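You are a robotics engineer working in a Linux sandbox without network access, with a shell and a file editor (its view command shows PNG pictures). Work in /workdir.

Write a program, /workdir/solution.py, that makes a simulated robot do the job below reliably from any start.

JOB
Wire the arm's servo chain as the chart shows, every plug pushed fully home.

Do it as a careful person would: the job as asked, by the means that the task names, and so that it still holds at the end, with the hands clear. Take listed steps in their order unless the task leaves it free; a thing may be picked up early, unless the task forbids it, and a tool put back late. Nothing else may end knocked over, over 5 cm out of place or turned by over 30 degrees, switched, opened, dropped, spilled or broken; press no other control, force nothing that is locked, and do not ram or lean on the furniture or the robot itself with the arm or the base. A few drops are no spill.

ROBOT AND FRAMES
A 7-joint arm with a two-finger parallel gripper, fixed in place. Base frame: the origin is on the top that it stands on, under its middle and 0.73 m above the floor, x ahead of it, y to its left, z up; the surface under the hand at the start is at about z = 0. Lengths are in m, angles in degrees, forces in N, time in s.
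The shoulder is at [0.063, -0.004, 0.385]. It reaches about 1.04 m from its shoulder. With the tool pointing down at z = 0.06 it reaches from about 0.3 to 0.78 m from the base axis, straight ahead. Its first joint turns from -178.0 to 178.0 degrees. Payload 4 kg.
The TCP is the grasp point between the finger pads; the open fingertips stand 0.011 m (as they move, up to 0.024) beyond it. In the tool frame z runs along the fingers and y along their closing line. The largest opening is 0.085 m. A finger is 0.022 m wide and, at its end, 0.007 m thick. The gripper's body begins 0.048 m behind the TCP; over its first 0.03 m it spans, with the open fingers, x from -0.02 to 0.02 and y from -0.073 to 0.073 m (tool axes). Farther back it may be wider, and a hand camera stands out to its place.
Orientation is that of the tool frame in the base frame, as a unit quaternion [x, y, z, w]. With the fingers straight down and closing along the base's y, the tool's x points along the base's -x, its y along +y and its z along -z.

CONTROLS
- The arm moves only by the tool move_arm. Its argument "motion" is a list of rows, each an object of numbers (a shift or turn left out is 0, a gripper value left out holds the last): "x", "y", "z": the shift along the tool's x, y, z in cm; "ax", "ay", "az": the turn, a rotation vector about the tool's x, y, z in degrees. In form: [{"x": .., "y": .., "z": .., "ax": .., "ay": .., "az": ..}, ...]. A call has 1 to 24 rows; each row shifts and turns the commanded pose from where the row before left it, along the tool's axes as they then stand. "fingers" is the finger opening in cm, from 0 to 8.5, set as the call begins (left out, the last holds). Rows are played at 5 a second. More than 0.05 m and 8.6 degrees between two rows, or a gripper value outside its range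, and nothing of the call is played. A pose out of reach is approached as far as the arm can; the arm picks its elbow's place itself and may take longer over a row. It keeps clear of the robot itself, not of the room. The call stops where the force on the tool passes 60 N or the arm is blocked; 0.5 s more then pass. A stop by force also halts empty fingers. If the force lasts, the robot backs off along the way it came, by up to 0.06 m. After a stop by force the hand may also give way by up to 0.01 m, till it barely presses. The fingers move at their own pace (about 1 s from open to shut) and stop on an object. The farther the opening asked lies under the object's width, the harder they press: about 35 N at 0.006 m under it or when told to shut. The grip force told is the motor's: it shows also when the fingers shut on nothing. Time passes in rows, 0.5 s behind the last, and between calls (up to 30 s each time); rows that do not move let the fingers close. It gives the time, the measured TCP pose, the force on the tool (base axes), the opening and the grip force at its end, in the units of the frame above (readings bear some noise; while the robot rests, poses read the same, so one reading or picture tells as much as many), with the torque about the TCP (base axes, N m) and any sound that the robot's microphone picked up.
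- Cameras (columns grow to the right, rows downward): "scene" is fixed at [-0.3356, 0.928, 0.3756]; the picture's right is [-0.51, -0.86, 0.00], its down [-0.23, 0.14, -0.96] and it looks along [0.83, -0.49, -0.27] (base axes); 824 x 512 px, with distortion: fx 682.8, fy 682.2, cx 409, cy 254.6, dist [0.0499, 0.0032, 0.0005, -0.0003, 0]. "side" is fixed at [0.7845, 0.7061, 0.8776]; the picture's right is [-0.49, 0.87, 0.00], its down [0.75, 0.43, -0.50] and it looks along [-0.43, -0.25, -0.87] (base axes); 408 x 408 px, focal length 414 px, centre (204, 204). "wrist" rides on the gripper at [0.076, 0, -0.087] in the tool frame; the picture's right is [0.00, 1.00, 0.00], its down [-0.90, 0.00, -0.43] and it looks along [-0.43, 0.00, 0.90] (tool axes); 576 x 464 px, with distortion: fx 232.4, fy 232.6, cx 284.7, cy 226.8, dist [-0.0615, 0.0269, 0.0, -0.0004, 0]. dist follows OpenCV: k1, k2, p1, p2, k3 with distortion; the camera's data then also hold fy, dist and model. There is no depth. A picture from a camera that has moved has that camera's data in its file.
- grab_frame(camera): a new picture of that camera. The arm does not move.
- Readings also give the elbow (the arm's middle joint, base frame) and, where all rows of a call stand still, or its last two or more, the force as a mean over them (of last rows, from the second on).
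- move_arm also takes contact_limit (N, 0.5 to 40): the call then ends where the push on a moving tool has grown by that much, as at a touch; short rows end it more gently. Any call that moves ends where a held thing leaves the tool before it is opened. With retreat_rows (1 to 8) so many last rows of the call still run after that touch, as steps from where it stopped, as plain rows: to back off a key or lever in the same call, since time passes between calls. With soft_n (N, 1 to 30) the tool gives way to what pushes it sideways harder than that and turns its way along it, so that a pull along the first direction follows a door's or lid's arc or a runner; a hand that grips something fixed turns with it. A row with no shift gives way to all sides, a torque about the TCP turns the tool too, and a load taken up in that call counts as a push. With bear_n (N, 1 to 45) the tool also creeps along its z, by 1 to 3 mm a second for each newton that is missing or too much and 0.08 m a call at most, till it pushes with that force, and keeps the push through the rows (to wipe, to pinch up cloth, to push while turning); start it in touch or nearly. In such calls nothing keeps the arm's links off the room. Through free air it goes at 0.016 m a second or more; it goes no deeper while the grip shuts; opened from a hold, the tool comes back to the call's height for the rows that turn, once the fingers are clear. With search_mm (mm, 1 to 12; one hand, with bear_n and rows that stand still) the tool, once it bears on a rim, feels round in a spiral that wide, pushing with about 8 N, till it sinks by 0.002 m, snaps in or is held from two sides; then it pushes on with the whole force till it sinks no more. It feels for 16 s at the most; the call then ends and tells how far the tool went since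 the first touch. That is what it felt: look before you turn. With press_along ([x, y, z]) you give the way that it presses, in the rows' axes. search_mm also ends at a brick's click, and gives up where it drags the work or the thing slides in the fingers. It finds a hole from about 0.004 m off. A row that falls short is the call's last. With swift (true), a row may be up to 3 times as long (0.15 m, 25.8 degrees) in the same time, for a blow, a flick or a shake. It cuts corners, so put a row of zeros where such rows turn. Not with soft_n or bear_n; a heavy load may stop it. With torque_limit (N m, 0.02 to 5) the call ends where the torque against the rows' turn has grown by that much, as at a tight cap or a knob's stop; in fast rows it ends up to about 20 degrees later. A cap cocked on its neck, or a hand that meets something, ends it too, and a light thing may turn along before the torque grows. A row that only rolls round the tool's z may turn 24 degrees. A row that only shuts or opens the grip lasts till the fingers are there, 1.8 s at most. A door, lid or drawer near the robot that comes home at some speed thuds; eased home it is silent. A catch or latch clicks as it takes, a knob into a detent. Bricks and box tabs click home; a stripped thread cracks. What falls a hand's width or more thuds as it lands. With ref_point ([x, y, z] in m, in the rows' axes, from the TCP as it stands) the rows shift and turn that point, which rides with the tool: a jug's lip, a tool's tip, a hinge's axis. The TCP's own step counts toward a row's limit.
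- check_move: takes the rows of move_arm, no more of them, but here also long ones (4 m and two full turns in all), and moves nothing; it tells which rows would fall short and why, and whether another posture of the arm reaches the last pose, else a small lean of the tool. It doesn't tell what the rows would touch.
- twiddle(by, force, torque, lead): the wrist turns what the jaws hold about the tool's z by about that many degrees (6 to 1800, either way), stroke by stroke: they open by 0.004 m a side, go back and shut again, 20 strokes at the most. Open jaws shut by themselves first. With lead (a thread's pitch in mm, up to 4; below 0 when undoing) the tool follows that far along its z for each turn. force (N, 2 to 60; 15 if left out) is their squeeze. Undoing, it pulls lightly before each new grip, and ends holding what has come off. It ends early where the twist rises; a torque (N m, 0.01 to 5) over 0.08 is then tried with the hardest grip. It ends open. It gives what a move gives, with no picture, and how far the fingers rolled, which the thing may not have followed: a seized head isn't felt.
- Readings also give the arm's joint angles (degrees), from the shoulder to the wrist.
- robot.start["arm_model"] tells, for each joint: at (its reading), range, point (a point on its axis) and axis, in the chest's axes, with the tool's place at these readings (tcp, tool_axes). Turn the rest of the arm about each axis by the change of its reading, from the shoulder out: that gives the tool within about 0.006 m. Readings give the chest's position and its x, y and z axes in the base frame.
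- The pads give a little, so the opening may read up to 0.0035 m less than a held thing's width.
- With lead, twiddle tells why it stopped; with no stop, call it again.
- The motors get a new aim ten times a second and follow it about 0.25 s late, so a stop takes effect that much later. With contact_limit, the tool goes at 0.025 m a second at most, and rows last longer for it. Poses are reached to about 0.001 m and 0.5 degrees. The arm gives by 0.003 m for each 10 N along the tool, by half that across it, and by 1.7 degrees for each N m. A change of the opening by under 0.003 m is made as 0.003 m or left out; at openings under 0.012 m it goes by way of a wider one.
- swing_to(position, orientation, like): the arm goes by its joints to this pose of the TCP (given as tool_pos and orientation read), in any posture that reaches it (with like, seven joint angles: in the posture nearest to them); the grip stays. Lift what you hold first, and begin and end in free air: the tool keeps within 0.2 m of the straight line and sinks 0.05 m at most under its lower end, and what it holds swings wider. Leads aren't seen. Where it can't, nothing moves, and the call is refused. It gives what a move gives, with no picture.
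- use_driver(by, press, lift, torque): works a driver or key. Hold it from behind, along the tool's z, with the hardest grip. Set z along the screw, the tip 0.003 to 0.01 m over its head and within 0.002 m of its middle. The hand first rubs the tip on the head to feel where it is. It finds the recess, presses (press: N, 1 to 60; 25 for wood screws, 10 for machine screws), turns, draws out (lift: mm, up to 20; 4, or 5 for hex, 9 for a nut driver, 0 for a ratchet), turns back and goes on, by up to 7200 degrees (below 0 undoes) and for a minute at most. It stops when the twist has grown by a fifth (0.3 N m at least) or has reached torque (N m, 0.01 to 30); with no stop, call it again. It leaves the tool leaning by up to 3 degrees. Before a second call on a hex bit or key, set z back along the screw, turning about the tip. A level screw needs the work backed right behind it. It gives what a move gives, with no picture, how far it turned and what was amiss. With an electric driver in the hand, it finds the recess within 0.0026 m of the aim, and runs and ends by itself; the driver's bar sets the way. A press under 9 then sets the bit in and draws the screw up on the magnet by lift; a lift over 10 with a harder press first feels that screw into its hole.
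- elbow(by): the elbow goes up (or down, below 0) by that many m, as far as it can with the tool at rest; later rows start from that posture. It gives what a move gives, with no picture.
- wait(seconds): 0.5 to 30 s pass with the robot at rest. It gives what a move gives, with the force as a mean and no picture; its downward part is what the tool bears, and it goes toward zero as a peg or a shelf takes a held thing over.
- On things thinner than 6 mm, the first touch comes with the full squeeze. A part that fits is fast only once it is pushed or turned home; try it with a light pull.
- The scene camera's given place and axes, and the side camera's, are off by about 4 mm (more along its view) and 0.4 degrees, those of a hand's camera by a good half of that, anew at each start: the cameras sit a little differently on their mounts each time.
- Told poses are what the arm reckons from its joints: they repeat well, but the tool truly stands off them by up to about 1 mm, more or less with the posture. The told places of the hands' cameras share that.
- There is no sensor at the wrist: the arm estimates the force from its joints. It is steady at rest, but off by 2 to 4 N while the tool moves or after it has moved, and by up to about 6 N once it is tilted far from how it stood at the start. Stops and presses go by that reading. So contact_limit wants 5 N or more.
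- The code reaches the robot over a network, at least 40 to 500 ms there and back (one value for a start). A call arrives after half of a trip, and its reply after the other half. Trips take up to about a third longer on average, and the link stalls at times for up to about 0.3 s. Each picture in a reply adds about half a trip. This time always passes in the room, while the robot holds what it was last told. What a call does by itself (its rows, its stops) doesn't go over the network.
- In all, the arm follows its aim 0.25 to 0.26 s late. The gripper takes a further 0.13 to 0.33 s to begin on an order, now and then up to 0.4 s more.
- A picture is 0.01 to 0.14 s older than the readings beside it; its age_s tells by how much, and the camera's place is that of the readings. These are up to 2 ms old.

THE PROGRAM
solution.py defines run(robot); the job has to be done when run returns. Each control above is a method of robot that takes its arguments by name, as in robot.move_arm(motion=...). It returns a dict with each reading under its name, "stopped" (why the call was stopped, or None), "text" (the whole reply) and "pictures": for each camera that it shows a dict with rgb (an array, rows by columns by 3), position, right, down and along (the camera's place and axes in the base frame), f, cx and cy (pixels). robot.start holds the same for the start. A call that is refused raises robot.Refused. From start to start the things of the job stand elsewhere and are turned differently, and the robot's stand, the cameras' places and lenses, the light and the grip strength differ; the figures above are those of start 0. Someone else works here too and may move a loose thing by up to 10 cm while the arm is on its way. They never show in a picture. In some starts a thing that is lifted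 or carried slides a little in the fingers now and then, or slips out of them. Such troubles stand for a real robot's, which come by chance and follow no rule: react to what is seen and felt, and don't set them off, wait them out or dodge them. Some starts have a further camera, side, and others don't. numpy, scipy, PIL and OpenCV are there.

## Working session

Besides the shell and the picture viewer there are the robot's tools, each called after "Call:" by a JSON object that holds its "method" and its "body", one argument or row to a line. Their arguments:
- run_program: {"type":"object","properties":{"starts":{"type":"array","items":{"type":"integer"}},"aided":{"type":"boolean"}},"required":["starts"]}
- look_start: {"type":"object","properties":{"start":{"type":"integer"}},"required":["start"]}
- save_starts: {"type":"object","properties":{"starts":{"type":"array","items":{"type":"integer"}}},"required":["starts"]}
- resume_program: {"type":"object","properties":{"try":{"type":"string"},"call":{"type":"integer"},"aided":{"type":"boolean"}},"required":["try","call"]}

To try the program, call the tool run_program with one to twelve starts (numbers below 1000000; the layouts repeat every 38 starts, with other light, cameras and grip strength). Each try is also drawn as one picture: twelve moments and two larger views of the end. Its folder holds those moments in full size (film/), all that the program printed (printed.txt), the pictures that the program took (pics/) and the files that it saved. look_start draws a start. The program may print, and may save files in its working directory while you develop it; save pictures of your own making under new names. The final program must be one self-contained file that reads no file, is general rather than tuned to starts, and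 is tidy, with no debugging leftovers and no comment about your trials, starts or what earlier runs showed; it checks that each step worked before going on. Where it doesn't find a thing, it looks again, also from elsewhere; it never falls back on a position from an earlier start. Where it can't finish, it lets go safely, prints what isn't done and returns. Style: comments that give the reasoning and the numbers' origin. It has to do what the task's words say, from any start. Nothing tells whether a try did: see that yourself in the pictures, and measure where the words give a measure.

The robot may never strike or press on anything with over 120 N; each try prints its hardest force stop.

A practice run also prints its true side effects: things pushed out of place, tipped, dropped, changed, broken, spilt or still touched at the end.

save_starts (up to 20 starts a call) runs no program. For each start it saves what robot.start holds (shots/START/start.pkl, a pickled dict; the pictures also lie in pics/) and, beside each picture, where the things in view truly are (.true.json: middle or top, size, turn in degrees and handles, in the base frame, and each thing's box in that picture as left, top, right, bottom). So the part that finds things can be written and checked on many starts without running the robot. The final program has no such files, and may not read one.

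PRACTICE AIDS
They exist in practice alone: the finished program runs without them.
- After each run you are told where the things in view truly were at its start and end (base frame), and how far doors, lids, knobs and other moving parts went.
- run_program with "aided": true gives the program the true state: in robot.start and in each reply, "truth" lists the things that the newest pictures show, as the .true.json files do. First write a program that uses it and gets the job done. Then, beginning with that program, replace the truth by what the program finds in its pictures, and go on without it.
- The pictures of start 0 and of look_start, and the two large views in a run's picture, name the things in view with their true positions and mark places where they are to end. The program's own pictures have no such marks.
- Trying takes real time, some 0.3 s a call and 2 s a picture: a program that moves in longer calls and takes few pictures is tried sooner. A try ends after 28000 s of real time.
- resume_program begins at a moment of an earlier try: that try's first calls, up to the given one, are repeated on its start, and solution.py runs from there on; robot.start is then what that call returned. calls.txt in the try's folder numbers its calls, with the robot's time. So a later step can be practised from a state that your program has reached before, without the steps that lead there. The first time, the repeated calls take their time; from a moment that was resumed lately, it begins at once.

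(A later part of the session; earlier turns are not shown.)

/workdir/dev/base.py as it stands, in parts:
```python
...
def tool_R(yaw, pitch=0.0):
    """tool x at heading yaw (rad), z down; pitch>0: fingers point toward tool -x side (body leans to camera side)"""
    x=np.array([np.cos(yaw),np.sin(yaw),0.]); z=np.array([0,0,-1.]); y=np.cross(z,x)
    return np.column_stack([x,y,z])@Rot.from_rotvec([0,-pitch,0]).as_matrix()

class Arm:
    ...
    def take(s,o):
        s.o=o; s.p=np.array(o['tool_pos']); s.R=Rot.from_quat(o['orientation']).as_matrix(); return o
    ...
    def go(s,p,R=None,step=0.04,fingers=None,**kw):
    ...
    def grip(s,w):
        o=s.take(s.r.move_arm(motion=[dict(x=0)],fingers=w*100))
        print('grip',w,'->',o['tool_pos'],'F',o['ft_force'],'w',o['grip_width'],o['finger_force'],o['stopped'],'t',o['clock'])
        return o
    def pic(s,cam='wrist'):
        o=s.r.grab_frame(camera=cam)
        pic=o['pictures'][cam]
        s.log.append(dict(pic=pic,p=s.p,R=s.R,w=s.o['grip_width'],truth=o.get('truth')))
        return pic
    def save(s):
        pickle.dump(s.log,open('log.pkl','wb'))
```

Call:
{"method": "run_program", "body": {
  "starts": [0],
  "aided": true
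}}

```text
start 0: the program ran to its end; ended at 14 s after 18 calls; force stops 0; side effects: none; picture: runs/004_start0/film.png
truly, at the start (base frame, m): power lead middle [0.614, 0.551, 0.003]; power plug middle [0.598, 0.446, 0.008], turned 158.0 degrees; power plug middle [0.553, 0.464, 0.008], turned 158.0 degrees; bus lead middle [0.427, 0.568, 0.003]; bus plug middle [0.458, 0.465, 0.008], turned -176.0 degrees; bus plug middle [0.41, 0.462, 0.008], turned -176.0 degrees; bus lead middle [0.328, 0.503, 0.003]; bus plug middle [0.357, 0.399, 0.008], turned -177.0 degrees; bus plug middle [0.309, 0.397, 0.008], turned -177.0 degrees; bus lead middle [0.181, 0.55, 0.004]; bus plug middle [0.208, 0.446, 0.008], turned -178.0 degrees; bus plug middle [0.159, 0.444, 0.008], turned -179.0 degrees; bus lead middle [0.137, 0.473, 0.003]; bus plug middle [0.192, 0.38, 0.008], turned -164.0 degrees; bus plug middle [0.146, 0.366, 0.008], turned -162.0 degrees; wiring chart middle [0.345, 0.107, 0.133], turned 169.0 degrees
truly, at the end (base frame, m): power lead middle [0.614, 0.551, 0.003]; power plug middle [0.598, 0.446, 0.008], turned 158.0 degrees; power plug middle [0.553, 0.464, 0.008], turned 158.0 degrees; bus lead middle [0.427, 0.568, 0.003]; bus plug middle [0.458, 0.465, 0.008], turned -176.0 degrees; bus plug middle [0.41, 0.462, 0.008], turned -176.0 degrees; bus lead middle [0.328, 0.503, 0.003]; bus plug middle [0.357, 0.399, 0.008], turned -177.0 degrees; bus plug middle [0.309, 0.397, 0.008], turned -177.0 degrees; bus lead middle [0.181, 0.55, 0.004]; bus plug middle [0.208, 0.446, 0.008], turned -178.0 degrees; bus plug middle [0.159, 0.444, 0.008], turned -179.0 degrees; bus lead middle [0.137, 0.473, 0.003]; bus plug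 middle [0.192, 0.38, 0.008], turned -164.0 degrees; bus plug middle [0.146, 0.366, 0.008], turned -162.0 degrees; wiring chart middle [0.345, 0.107, 0.133], turned 169.0 degrees
go [0.35 0.4  0.28] -> [0.35, 0.4003, 0.2791] F [0.7, -1.4, -0.9] T [0.32, 0.25, -0.02] w 0.0853 0.0 q [60.7, 31.6, 10.6, 88.2, -6.3, 60.8, 41.1] None t 3.0 []
clock: 3.0
tool_pos: [0.35, 0.4003, 0.2791]
orientation: [0.71, 0.705, 0.0, 0.0]
ft_force: [0.7, -1.4, -0.9]
ft_torque: [0.32, 0.25, -0.02]
grip_width: 0.0853
finger_force: 0.0
joint angles: [60.7, 31.6, 10.6, 88.2, -6.3, 60.8, 41.1]
elbow: [0.173, 0.19, 0.743]
joints allow a turn about the tool's z of: [260.0, -190.0]
chest position: [-0.0, -0.0001, 0.3847]
chest axes: [[1.0, 0.0, 0.0], [0.0, 1.0, 0.0], [0.0, 0.0, 1.0]]
dict_keys(['stopped', 'text', 'clock', 'tool_pos', 'orientation', 'ft_force', 'ft_torque', 'grip_width', 'finger_force', 'joint angles', 'elbow', "joints allow a turn about the tool's z of", 'chest position', 'chest axes', 'truth', 'pictures'])
taken
dict_keys(['stopped', 'text', 'taken', 'truth', 'pictures'])
go [0.35 0.42 0.16] -> [0.3509, 0.4194, 0.1598] F [0.0, -0.5, 0.6] T [0.24, 0.18, 0.15] w 0.0853 0.1 q [60.8, 43.4, 9.2, 91.7, -8.8, 45.9, 42.5] None t 4.9 []
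go [0.33 0.4  0.1 ] -> [0.3291, 0.4001, 0.1014] F [0.2, 2.5, -0.4] T [-0.18, 0.12, 0.09] w 0.0853 0.0 q [70.8, 60.4, 15.5, 73.3, -1.4, 69.3, 30.4] None t 6.5 []
go [0.33 0.36 0.07] -> [0.3307, 0.361, 0.0696] F [2.2, 0.3, 0.2] T [0.14, 0.31, -0.2] w 0.0853 0.0 q [71.5, 67.1, 16.8, 70.6, 1.1, 74.2, 29.0] None t 7.7 []
go [0.5  0.36 0.07] -> [0.4999, 0.3592, 0.0687] F [0.6, 0.1, -0.2] T [0.1, 0.14, -0.02] w 0.0853 0.2 q [53.9, 71.3, 16.2, 52.8, 1.3, 75.4, 43.2] None t 9.4 []
go [0.357 0.399 0.06 ] -> [0.3566, 0.3972, 0.0603] F [1.6, -0.3, -2.4] T [0.18, 0.17, -0.01] w 0.0853 0.0 q [56.7, 52.6, 5.3, 96.8, -7.6, 30.8, 46.1] None t 11.0 []
grip 0.032 -> [0.3572, 0.3975, 0.0597] F [1.1, -0.1, -0.7] w 0.0324 0.1 None t 12.8
go [0.357 0.402 0.026] -> [0.3563, 0.403, 0.0257] F [0.6, -0.8, -0.4] T [0.2, 0.08, 0.01] w 0.0324 0.0 q [56.5, 57.0, 4.5, 95.2, -7.7, 28.0, 45.8] None t 14.0 []
```

```bash
cd /workdir; ls runs/004_start0 runs/004_start0/pics; cat > dev/mont.py <<'EOF'
import cv2,numpy as np,sys,pickle
def mont(ims,out,cols=2,scale=1.0,labels=None):
    ims=[cv2.resize(i,None,fx=scale,fy=scale,interpolation=cv2.INTER_CUBIC if scale>1 else cv2.INTER_AREA) for i in ims]
    h=max(i.shape[0] for i in ims); w=max(i.shape[1] for i in ims)
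    rows=(len(ims)+cols-1)//cols
    M=np.zeros((rows*h,cols*w,3),np.uint8)
    for k,i in enumerate(ims):
        if i.ndim==2: i=np.dstack([i]*3)
        M[k//cols*h:k//cols*h+i.shape[0],k%cols*w:k%cols*w+i.shape[1]]=i
        if labels: cv2.putText(M,str(labels[k]),(k%cols*w+5,k//cols*h+18),0,0.55,(0,255,255),2)
    cv2.imwrite(out,M)
if __name__=='__main__':
    import os
    mont([cv2.imread(f) for f in sys.argv[4:]],sys.argv[1],int(sys.argv[2]),float(sys.argv[3]),[os.path.basename(f) for f in sys.argv[4:]])
EOF
P=runs/004_start0/pics; python3 dev/mont.py v/a.png 2 1.5 $P/003_wrist.png $P/005_wrist.png $P/008_wrist.png $P/010_wrist.png; ls $P/*wrist.png
```

```text
runs/004_start0:
calls.txt
film
film.png
log.pkl
pics
printed.txt
solution.py

runs/004_start0/pics:
000_scene.json
000_scene.png
000_side.json
000_side.png
000_wrist.json
000_wrist.png
002_wrist.json
002_wrist.png
003_wrist.json
003_wrist.png
005_wrist.json
005_wrist.png
008_wrist.json
008_wrist.png
010_wrist.json
010_wrist.png
012_wrist.json
012_wrist.png
015_wrist.json
015_wrist.png
017_wrist.json
017_wrist.png
019_wrist.json
019_wrist.png
020_scene.json
020_scene.png
runs/004_start0/pics/000_wrist.png
runs/004_start0/pics/002_wrist.png
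runs/004_start0/pics/003_wrist.png
runs/004_start0/pics/005_wrist.png
runs/004_start0/pics/008_wrist.png
runs/004_start0/pics/010_wrist.png
runs/004_start0/pics/012_wrist.png
runs/004_start0/pics/015_wrist.png
runs/004_start0/pics/017_wrist.png
runs/004_start0/pics/019_wrist.png
```

View /workdir/v/a.png

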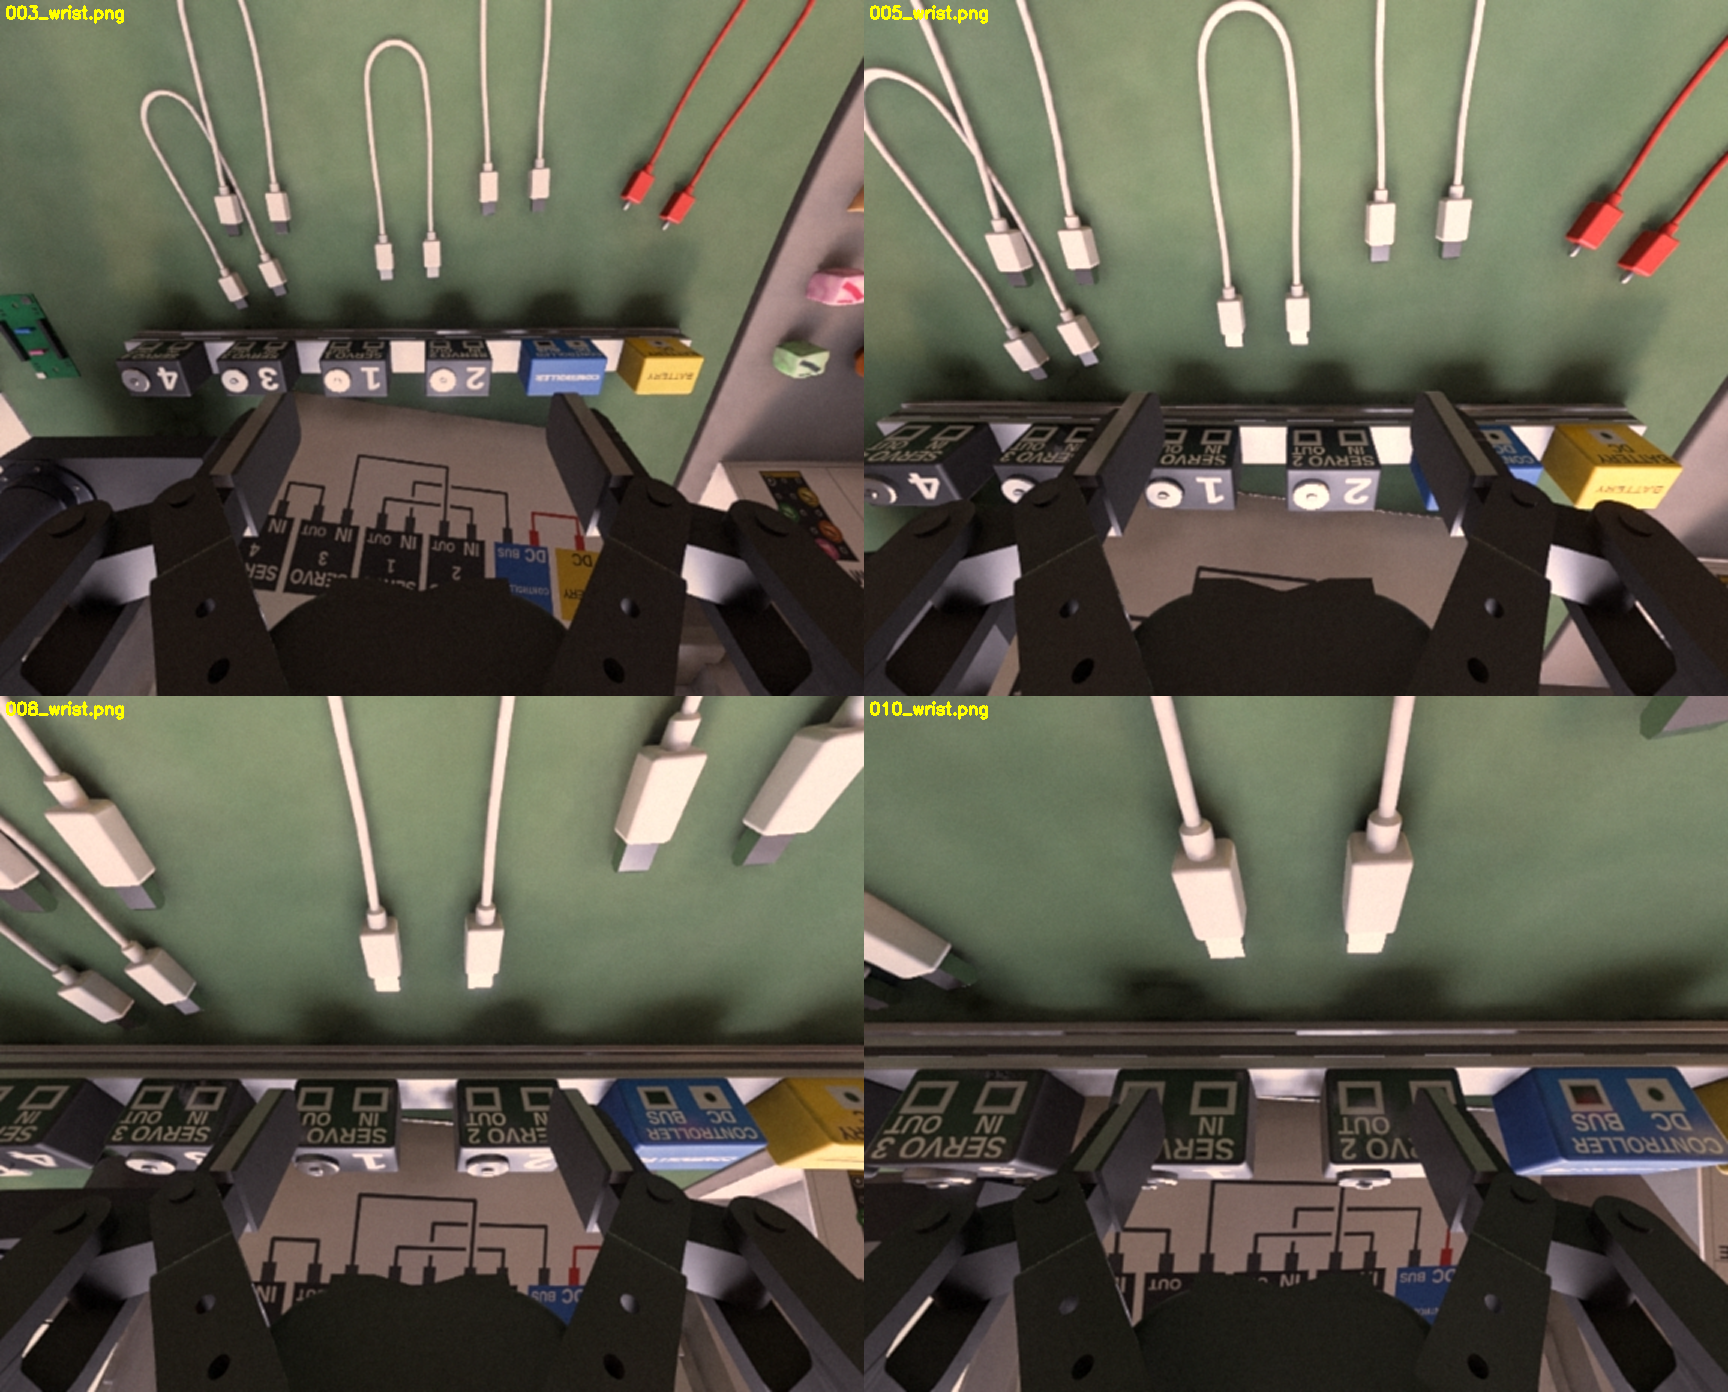

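```bash
cd /workdir; P=runs/004_start0/pics; python3 dev/mont.py v/b.png 2 1.5 $P/012_wrist.png $P/015_wrist.png $P/017_wrist.png $P/019_wrist.png
```

```text
(no output)
```

View /workdir/v/b.png

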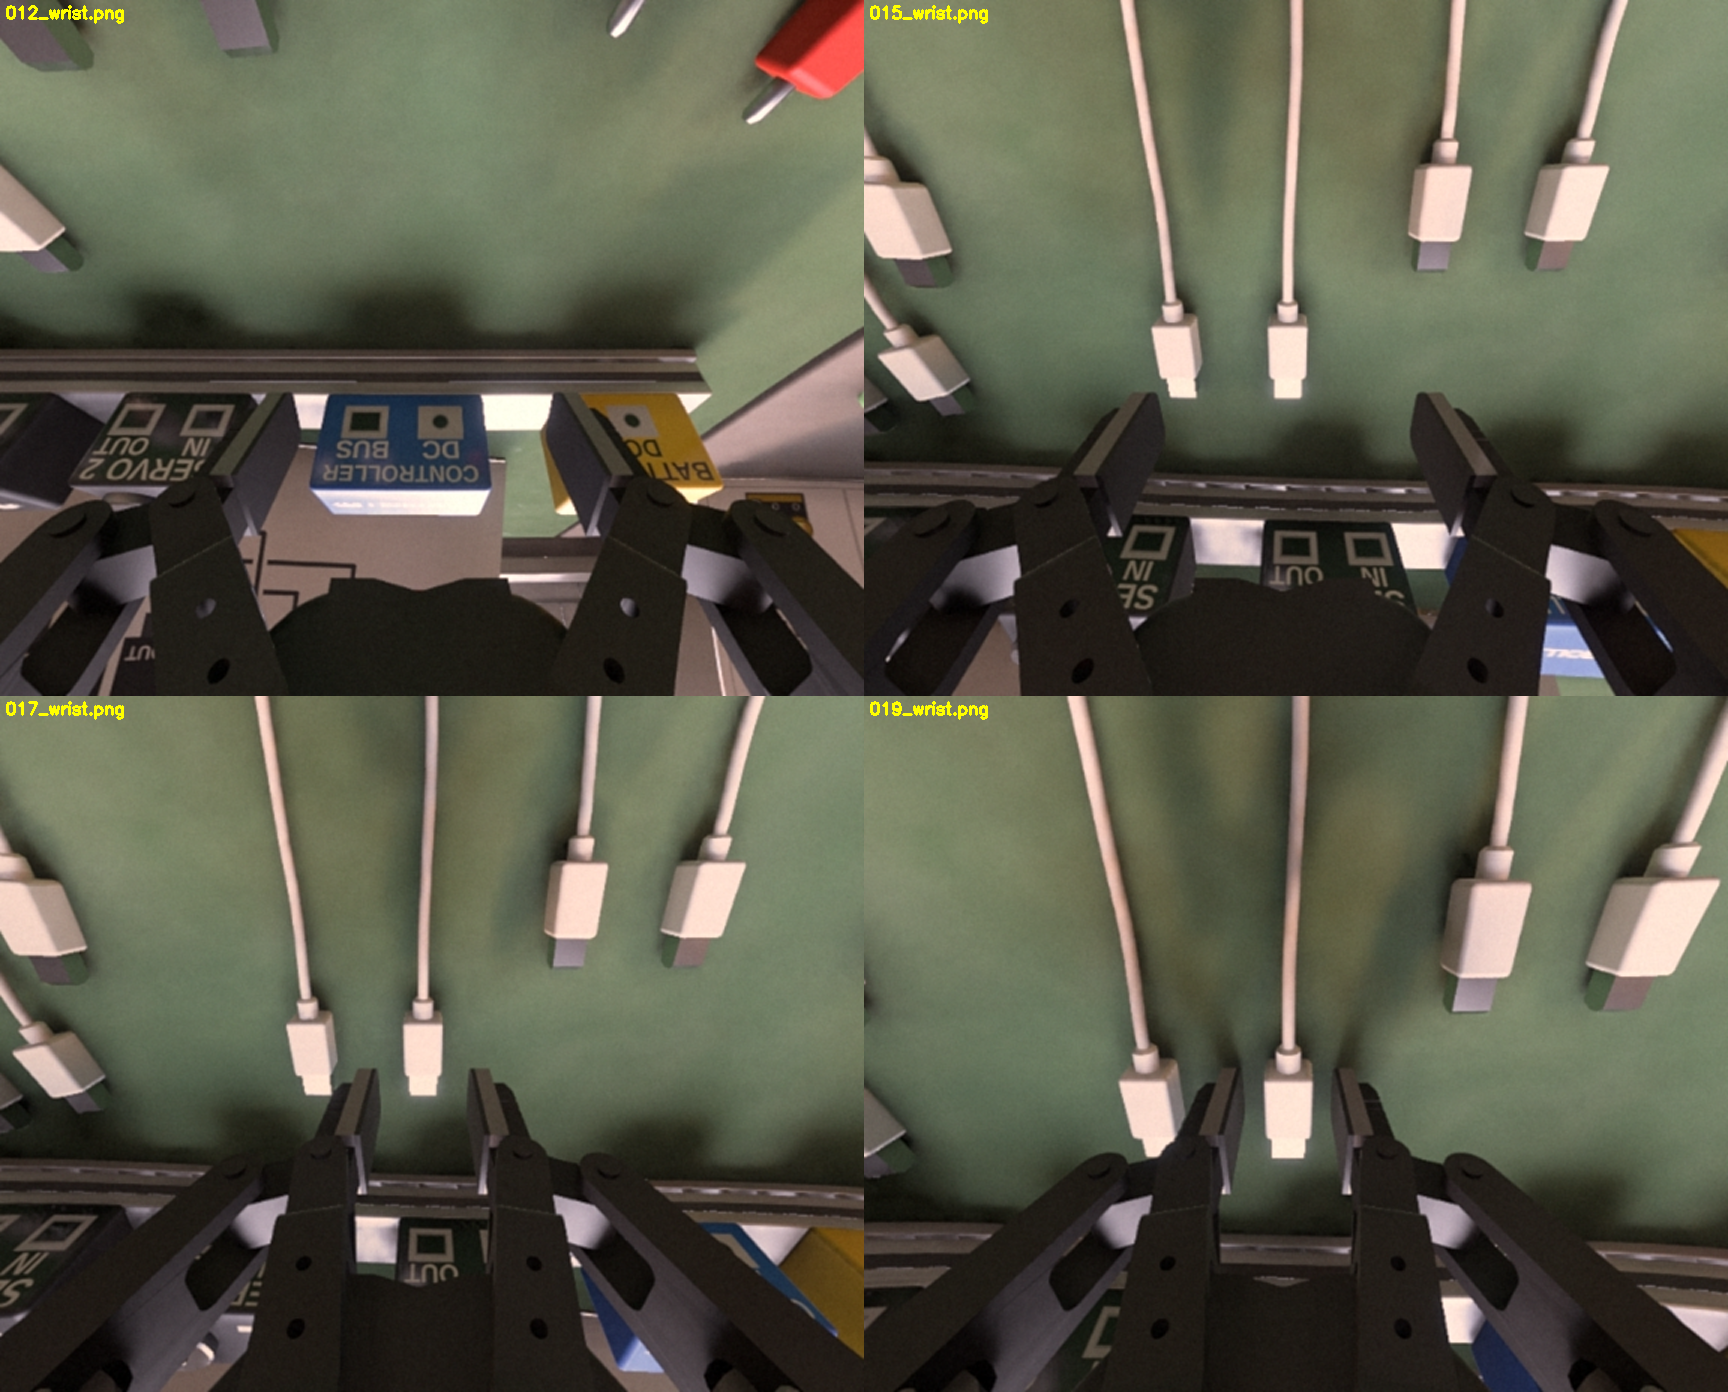

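```bash
cd /workdir; cat > dev/geo.py <<'EOF'
import numpy as np, cv2, pickle, json
def camR(pic):
    M=np.array([pic['right'],pic['down'],pic['along']],float)
    U,_,V=np.linalg.svd(M); return U@V
def project(pic,P):
    c=(np.asarray(P,float)-np.asarray(pic['position']))@camR(pic).T
    x=c[...,0]/c[...,2]; y=c[...,1]/c[...,2]
    k1,k2,p1,p2,k3=pic.get('dist',np.zeros(5))
    r2=x*x+y*y; g=1+k1*r2+k2*r2*r2+k3*r2**3
    xd=x*g+2*p1*x*y+p2*(r2+2*x*x); yd=y*g+p1*(r2+2*y*y)+2*p2*x*y
    return np.stack([pic['f']*xd+pic['cx'],pic.get('fy',pic['f'])*yd+pic['cy']],-1)
def ortho(pic,o,u,v,nu,nv,res):
    g=np.asarray(o)+np.arange(nu)[None,:,None]*res*np.asarray(u)+np.arange(nv)[:,None,None]*res*np.asarray(v)
    uv=project(pic,g).astype(np.float32)
    return cv2.remap(pic['rgb'],uv[...,0],uv[...,1],cv2.INTER_CUBIC)
EOF
cat > dev/t1.py <<'EOF'
import sys; sys.path.insert(0,'dev')
from geo import *; from mont import mont
L=pickle.load(open('runs/004_start0/log.pkl','rb'))
for l in L[:8]:
    p=l['pic']; print(np.round(l['R'].T@(p['position']-l['p']),4), np.round(camR(p)@l['R'],3).tolist())
y=float(sys.argv[1])
ims=[ortho(l['pic'],[0.66,y,0.08],[-1,0,0],[0,0,-1],1800,240,1/3000)[...,::-1] for l in L[:7]]
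mont(ims,'v/a.png',1)
EOF
python3 dev/t1.py 0.302
```

```text
[ 0.0757  0.0001 -0.088 ] [[0.001, 1.0, -0.001], [-0.903, 0.001, -0.429], [-0.429, 0.002, 0.903]]
[ 0.0763  0.0005 -0.0876] [[-0.003, 1.0, 0.0], [-0.902, -0.002, -0.431], [-0.431, -0.001, 0.902]]
[ 0.0766  0.0006 -0.0872] [[-0.001, 1.0, 0.002], [-0.902, 0.0, -0.431], [-0.431, -0.002, 0.902]]
[ 0.0756  0.0009 -0.0874] [[-0.003, 1.0, 0.003], [-0.902, -0.001, -0.431], [-0.431, -0.004, 0.902]]
[ 0.0757  0.0003 -0.0871] [[-0.002, 1.0, -0.001], [-0.902, -0.002, -0.432], [-0.432, -0.0, 0.902]]
[ 0.0765  0.0009 -0.0874] [[-0.002, 1.0, 0.002], [-0.902, -0.001, -0.431], [-0.431, -0.003, 0.902]]
[ 0.0765  0.0006 -0.0874] [[-0.003, 1.0, 0.001], [-0.903, -0.002, -0.43], [-0.43, -0.002, 0.903]]
[ 0.0761  0.0006 -0.0877] [[-0.003, 1.0, 0.001], [-0.902, -0.002, -0.431], [-0.431, -0.002, 0.902]]
```

View /workdir/v/a.png

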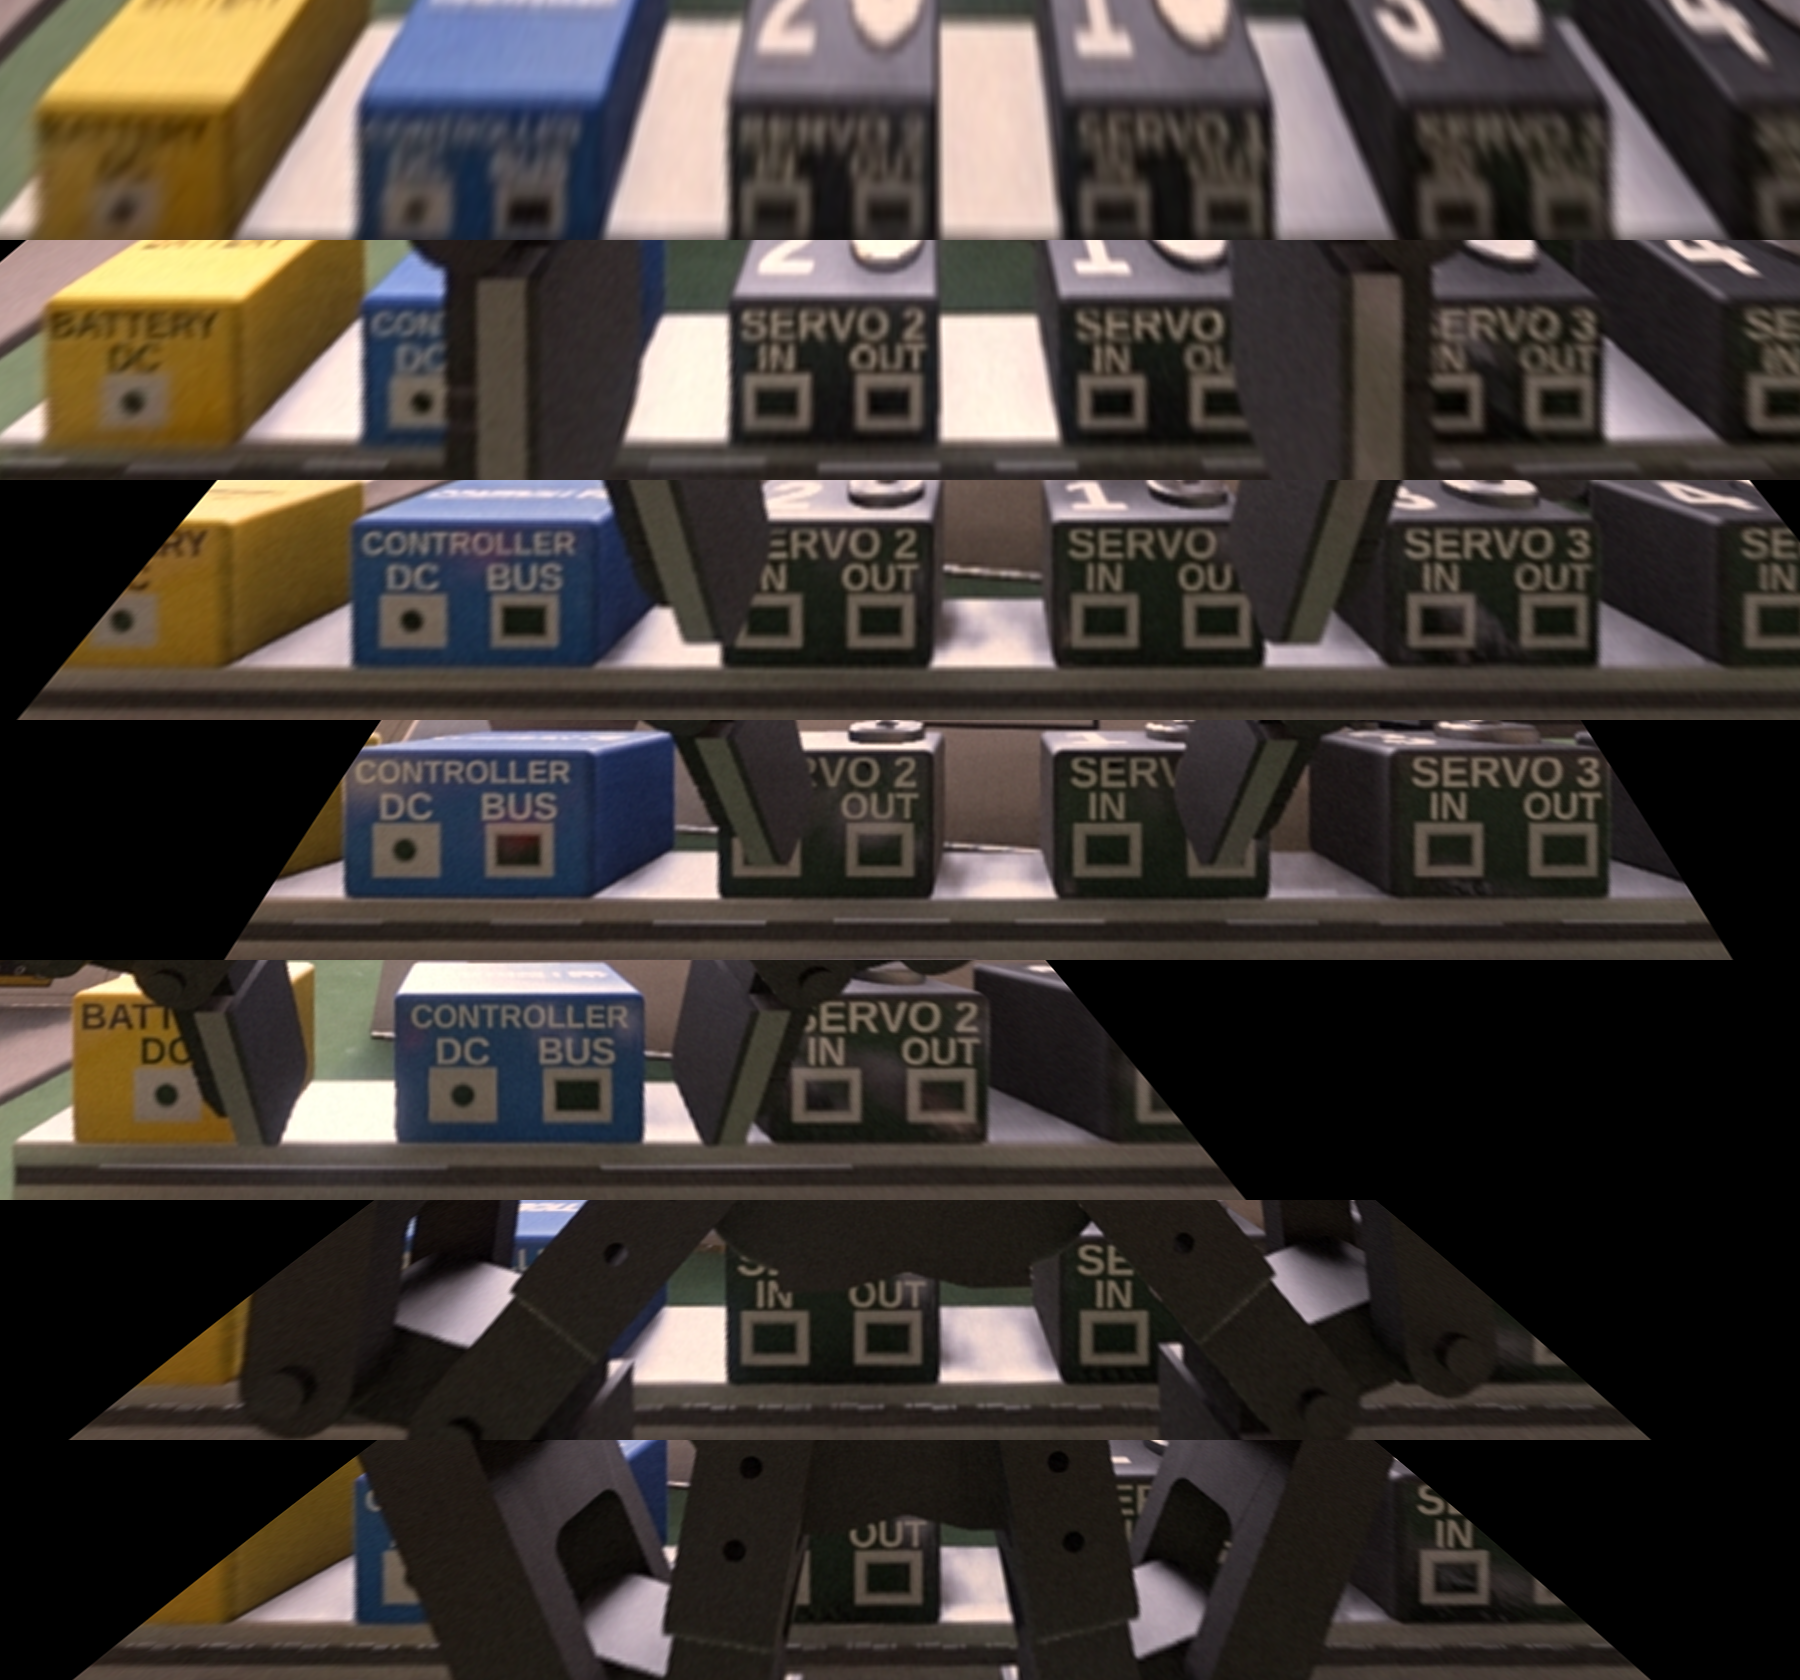

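```bash
cd /workdir; sed -i 's/\[0.66,y,0.08\]/[0.64,y,0.09]/; s/1800,240/1800,250/; s/L\[:7\]/L[:6]/' dev/t1.py; python3 dev/t1.py 0.318 >/dev/null
```

```text
(no output)
```

View /workdir/v/a.png

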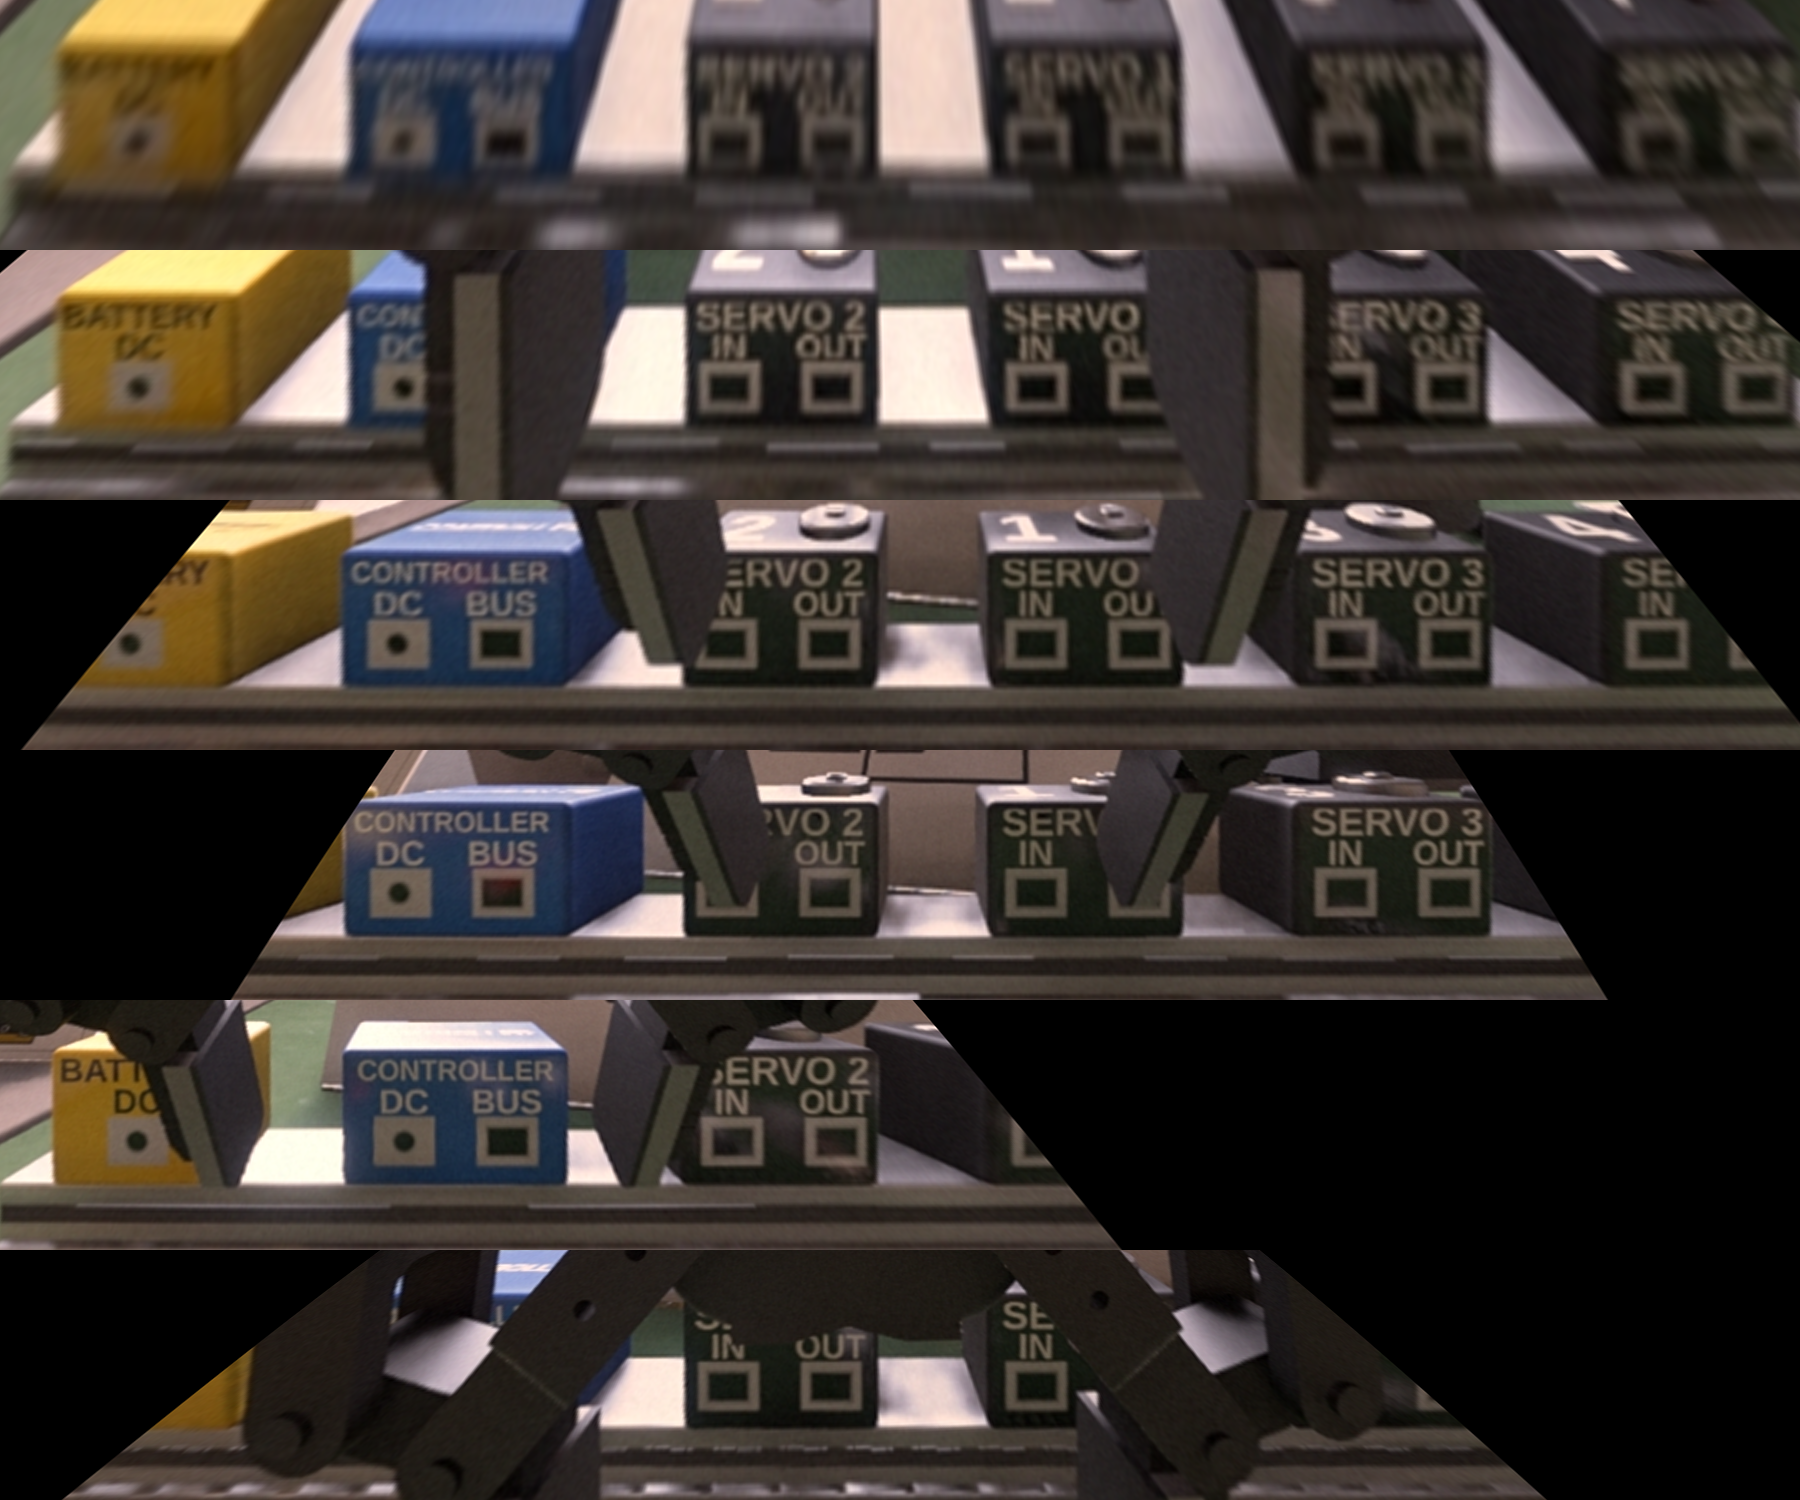

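```bash
cd /workdir; cat dev/base.py > solution.py; cat >> solution.py <<'EOF'

def show(a):
    for t in a.log[-1]['truth'] or []:
        if 'plug' in t['name']: print('   ',t['name'],t['centre'],t['yaw'],t['tilt'],t['size'])
        elif 'lead' in t['name']: pass
def run(robot):
    a=Arm(robot)
    R=tool_R(np.pi/2)
    a.go([0.357,0.402,0.10],tool_R(np.radians(93)),fingers=0.032)
    for i in range(3):
        o=a.take(robot.wait(seconds=0.5)); print(o['tool_pos'],o['orientation'],o['ft_force']); p=a.pic(); print(p['position'],p['right'],p['down'])
    a.go([0.357,0.403,0.0255],tool_R(np.radians(93)),step=0.02); a.pic()
    a.grip(0.0); a.pic(); show(a)
    a.go([0.357,0.403,0.061],None,step=0.02); a.pic(); show(a)
    a.go([0.363,0.360,0.061],R,step=0.02); a.pic(); a.pic('scene'); show(a)
    a.go([0.363,0.352,0.061],R,step=0.02); a.pic()
    for k in range(12):
        o=a.take(robot.move_arm(motion=[dict(x=-0.2),dict(x=0),dict(x=0)]))
        print(k,o['tool_pos'],o['ft_force'],o['ft_torque'],o['stopped'],[l for l in o['text'].split('\n') if 'sound' in l or 'click' in l])
        if o['ft_force'][1]>22 or o['ft_force'][1]<-22: break
    print(o['text'])
    a.pic(); a.pic('scene'); show(a)
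    a.grip(0.026); a.pic(); 
    a.go(a.p+[0,0,0.06],None,step=0.02); a.pic(); a.pic('scene'); show(a)
    a.save()
EOF
```

```text
(no output)
```

Call:
{"method": "run_program", "body": {
  "starts": [0],
  "aided": true
}}

```text
start 0: the program ran to its end; ended at 32 s after 37 calls; force stops 0; side effects: none; picture: runs/005_start0/film.png
truly, at the start (base frame, m): power lead middle [0.614, 0.551, 0.003]; power plug middle [0.598, 0.446, 0.008], turned 158.0 degrees; power plug middle [0.553, 0.464, 0.008], turned 158.0 degrees; bus lead middle [0.427, 0.568, 0.003]; bus plug middle [0.458, 0.465, 0.008], turned -176.0 degrees; bus plug middle [0.41, 0.462, 0.008], turned -176.0 degrees; bus lead middle [0.328, 0.503, 0.003]; bus plug middle [0.357, 0.399, 0.008], turned -177.0 degrees; bus plug middle [0.309, 0.397, 0.008], turned -177.0 degrees; bus lead middle [0.181, 0.55, 0.004]; bus plug middle [0.208, 0.446, 0.008], turned -178.0 degrees; bus plug middle [0.159, 0.444, 0.008], turned -179.0 degrees; bus lead middle [0.137, 0.473, 0.003]; bus plug middle [0.192, 0.38, 0.008], turned -164.0 degrees; bus plug middle [0.146, 0.366, 0.008], turned -162.0 degrees; wiring chart middle [0.345, 0.107, 0.133], turned 169.0 degrees
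truly, at the end (base frame, m): power lead middle [0.614, 0.551, 0.003]; power plug middle [0.598, 0.446, 0.008], turned 158.0 degrees; power plug middle [0.553, 0.464, 0.008], turned 158.0 degrees; bus lead middle [0.427, 0.568, 0.003]; bus plug middle [0.458, 0.465, 0.008], turned -176.0 degrees; bus plug middle [0.41, 0.462, 0.008], turned -176.0 degrees; bus lead middle [0.365, 0.449, 0.015]; bus plug middle [0.365, 0.331, 0.042], turned -180.0 degrees; bus plug middle [0.295, 0.375, 0.008], turned 157.0 degrees; bus lead middle [0.181, 0.55, 0.004]; bus plug middle [0.208, 0.446, 0.008], turned -178.0 degrees; bus plug middle [0.159, 0.444, 0.008], turned -179.0 degrees; bus lead middle [0.137, 0.473, 0.003]; bus plug middle [0.192, 0.38, 0.008], turned -164.0 degrees; bus plug middle [0.146, 0.366, 0.008], turned -162.0 degrees; wiring chart middle [0.345, 0.107, 0.133], turned 169.0 degrees
4, 0.3398, 0.0604] [0.3, 4.1, -3.2] [0.22, -0.19, 0.18] None []
7 [0.364, 0.3392, 0.0604] [0.9, 4.8, -4.3] [0.41, -0.2, 0.2] None []
8 [0.3641, 0.3373, 0.0604] [3.1, 6.5, -4.7] [0.25, -0.01, 0.14] None []
9 [0.3641, 0.335, 0.0604] [2.3, 5.5, -4.8] [0.17, -0.14, 0.18] None []
10 [0.3641, 0.3345, 0.0605] [2.8, 8.1, -5.5] [0.24, -0.13, 0.18] None []
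11 [0.3638, 0.3338, 0.0605] [1.8, 10.2, -6.7] [0.24, -0.14, 0.16] None []
clock: 28.3
tool_pos: [0.3638, 0.3338, 0.0605]
orientation: [0.705, 0.71, 0.007, -0.004]
ft_force: [1.8, 10.2, -6.7]
mean force: [1.87, 10.23, -6.92]
ft_torque: [0.24, -0.14, 0.16]
grip_width: 0.0158
finger_force: 34.7
joint angles: [52.3, 49.6, 7.6, 106.8, -15.6, 23.8, 57.3]
elbow: [0.2611, 0.251, 0.6571]
joints allow a turn about the tool's z of: [280.0, -190.0]
chest position: [-0.0, -0.0001, 0.3847]
chest axes: [[1.0, 0.0, -0.0001], [0.0, 1.0, -0.0001], [0.0001, 0.0001, 1.0]]
    power plug [0.598, 0.446, 0.008] 158.0 90 [0.016, 0.015, 0.044]
    power plug [0.553, 0.464, 0.008] 158.0 90 [0.016, 0.015, 0.044]
    bus plug [0.458, 0.465, 0.008] -176.0 90 [0.016, 0.015, 0.047]
    bus plug [0.41, 0.462, 0.008] -176.0 90 [0.016, 0.015, 0.047]
    bus plug [0.365, 0.331, 0.042] -180.0 89 [0.016, 0.015, 0.047]
    bus plug [0.295, 0.375, 0.008] 157.0 90 [0.016, 0.015, 0.047]
    bus plug [0.208, 0.446, 0.008] -178.0 90 [0.016, 0.015, 0.047]
    bus plug [0.159, 0.444, 0.008] -179.0 88 [0.016, 0.015, 0.047]
    bus plug [0.192, 0.38, 0.008] -164.0 90 [0.016, 0.015, 0.047]
    bus plug [0.146, 0.366, 0.008] -162.0 90 [0.016, 0.015, 0.047]
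grip 0.026 -> [0.3638, 0.3338, 0.0604] F [-0.7, 0.9, -1.1] w 0.0259 0.1 None t 30.4
go [0.3638 0.3338 0.1204] -> [0.3631, 0.3289, 0.1213] F [0.2, 2.4, -1.7] T [-0.11, 0.07, 0.12] w 0.0259 0.1 q [54.5, 42.1, 10.7, 106.4, -12.9, 32.7, 54.4] None t 31.8 []
    power plug [0.598, 0.446, 0.008] 158.0 90 [0.016, 0.015, 0.044]
    power plug [0.553, 0.464, 0.008] 158.0 90 [0.016, 0.015, 0.044]
    bus plug [0.458, 0.465, 0.008] -176.0 90 [0.016, 0.015, 0.047]
    bus plug [0.41, 0.462, 0.008] -176.0 90 [0.016, 0.015, 0.047]
    bus plug [0.365, 0.331, 0.042] -180.0 90 [0.016, 0.015, 0.047]
    bus plug [0.295, 0.375, 0.008] 157.0 90 [0.016, 0.015, 0.047]
    bus plug [0.208, 0.446, 0.008] -178.0 90 [0.016, 0.015, 0.047]
    bus plug [0.159, 0.444, 0.008] -179.0 88 [0.016, 0.015, 0.047]
    bus plug [0.192, 0.38, 0.008] -164.0 90 [0.016, 0.015, 0.047]
    bus plug [0.146, 0.366, 0.008] -162.0 90 [0.016, 0.015, 0.047]
```

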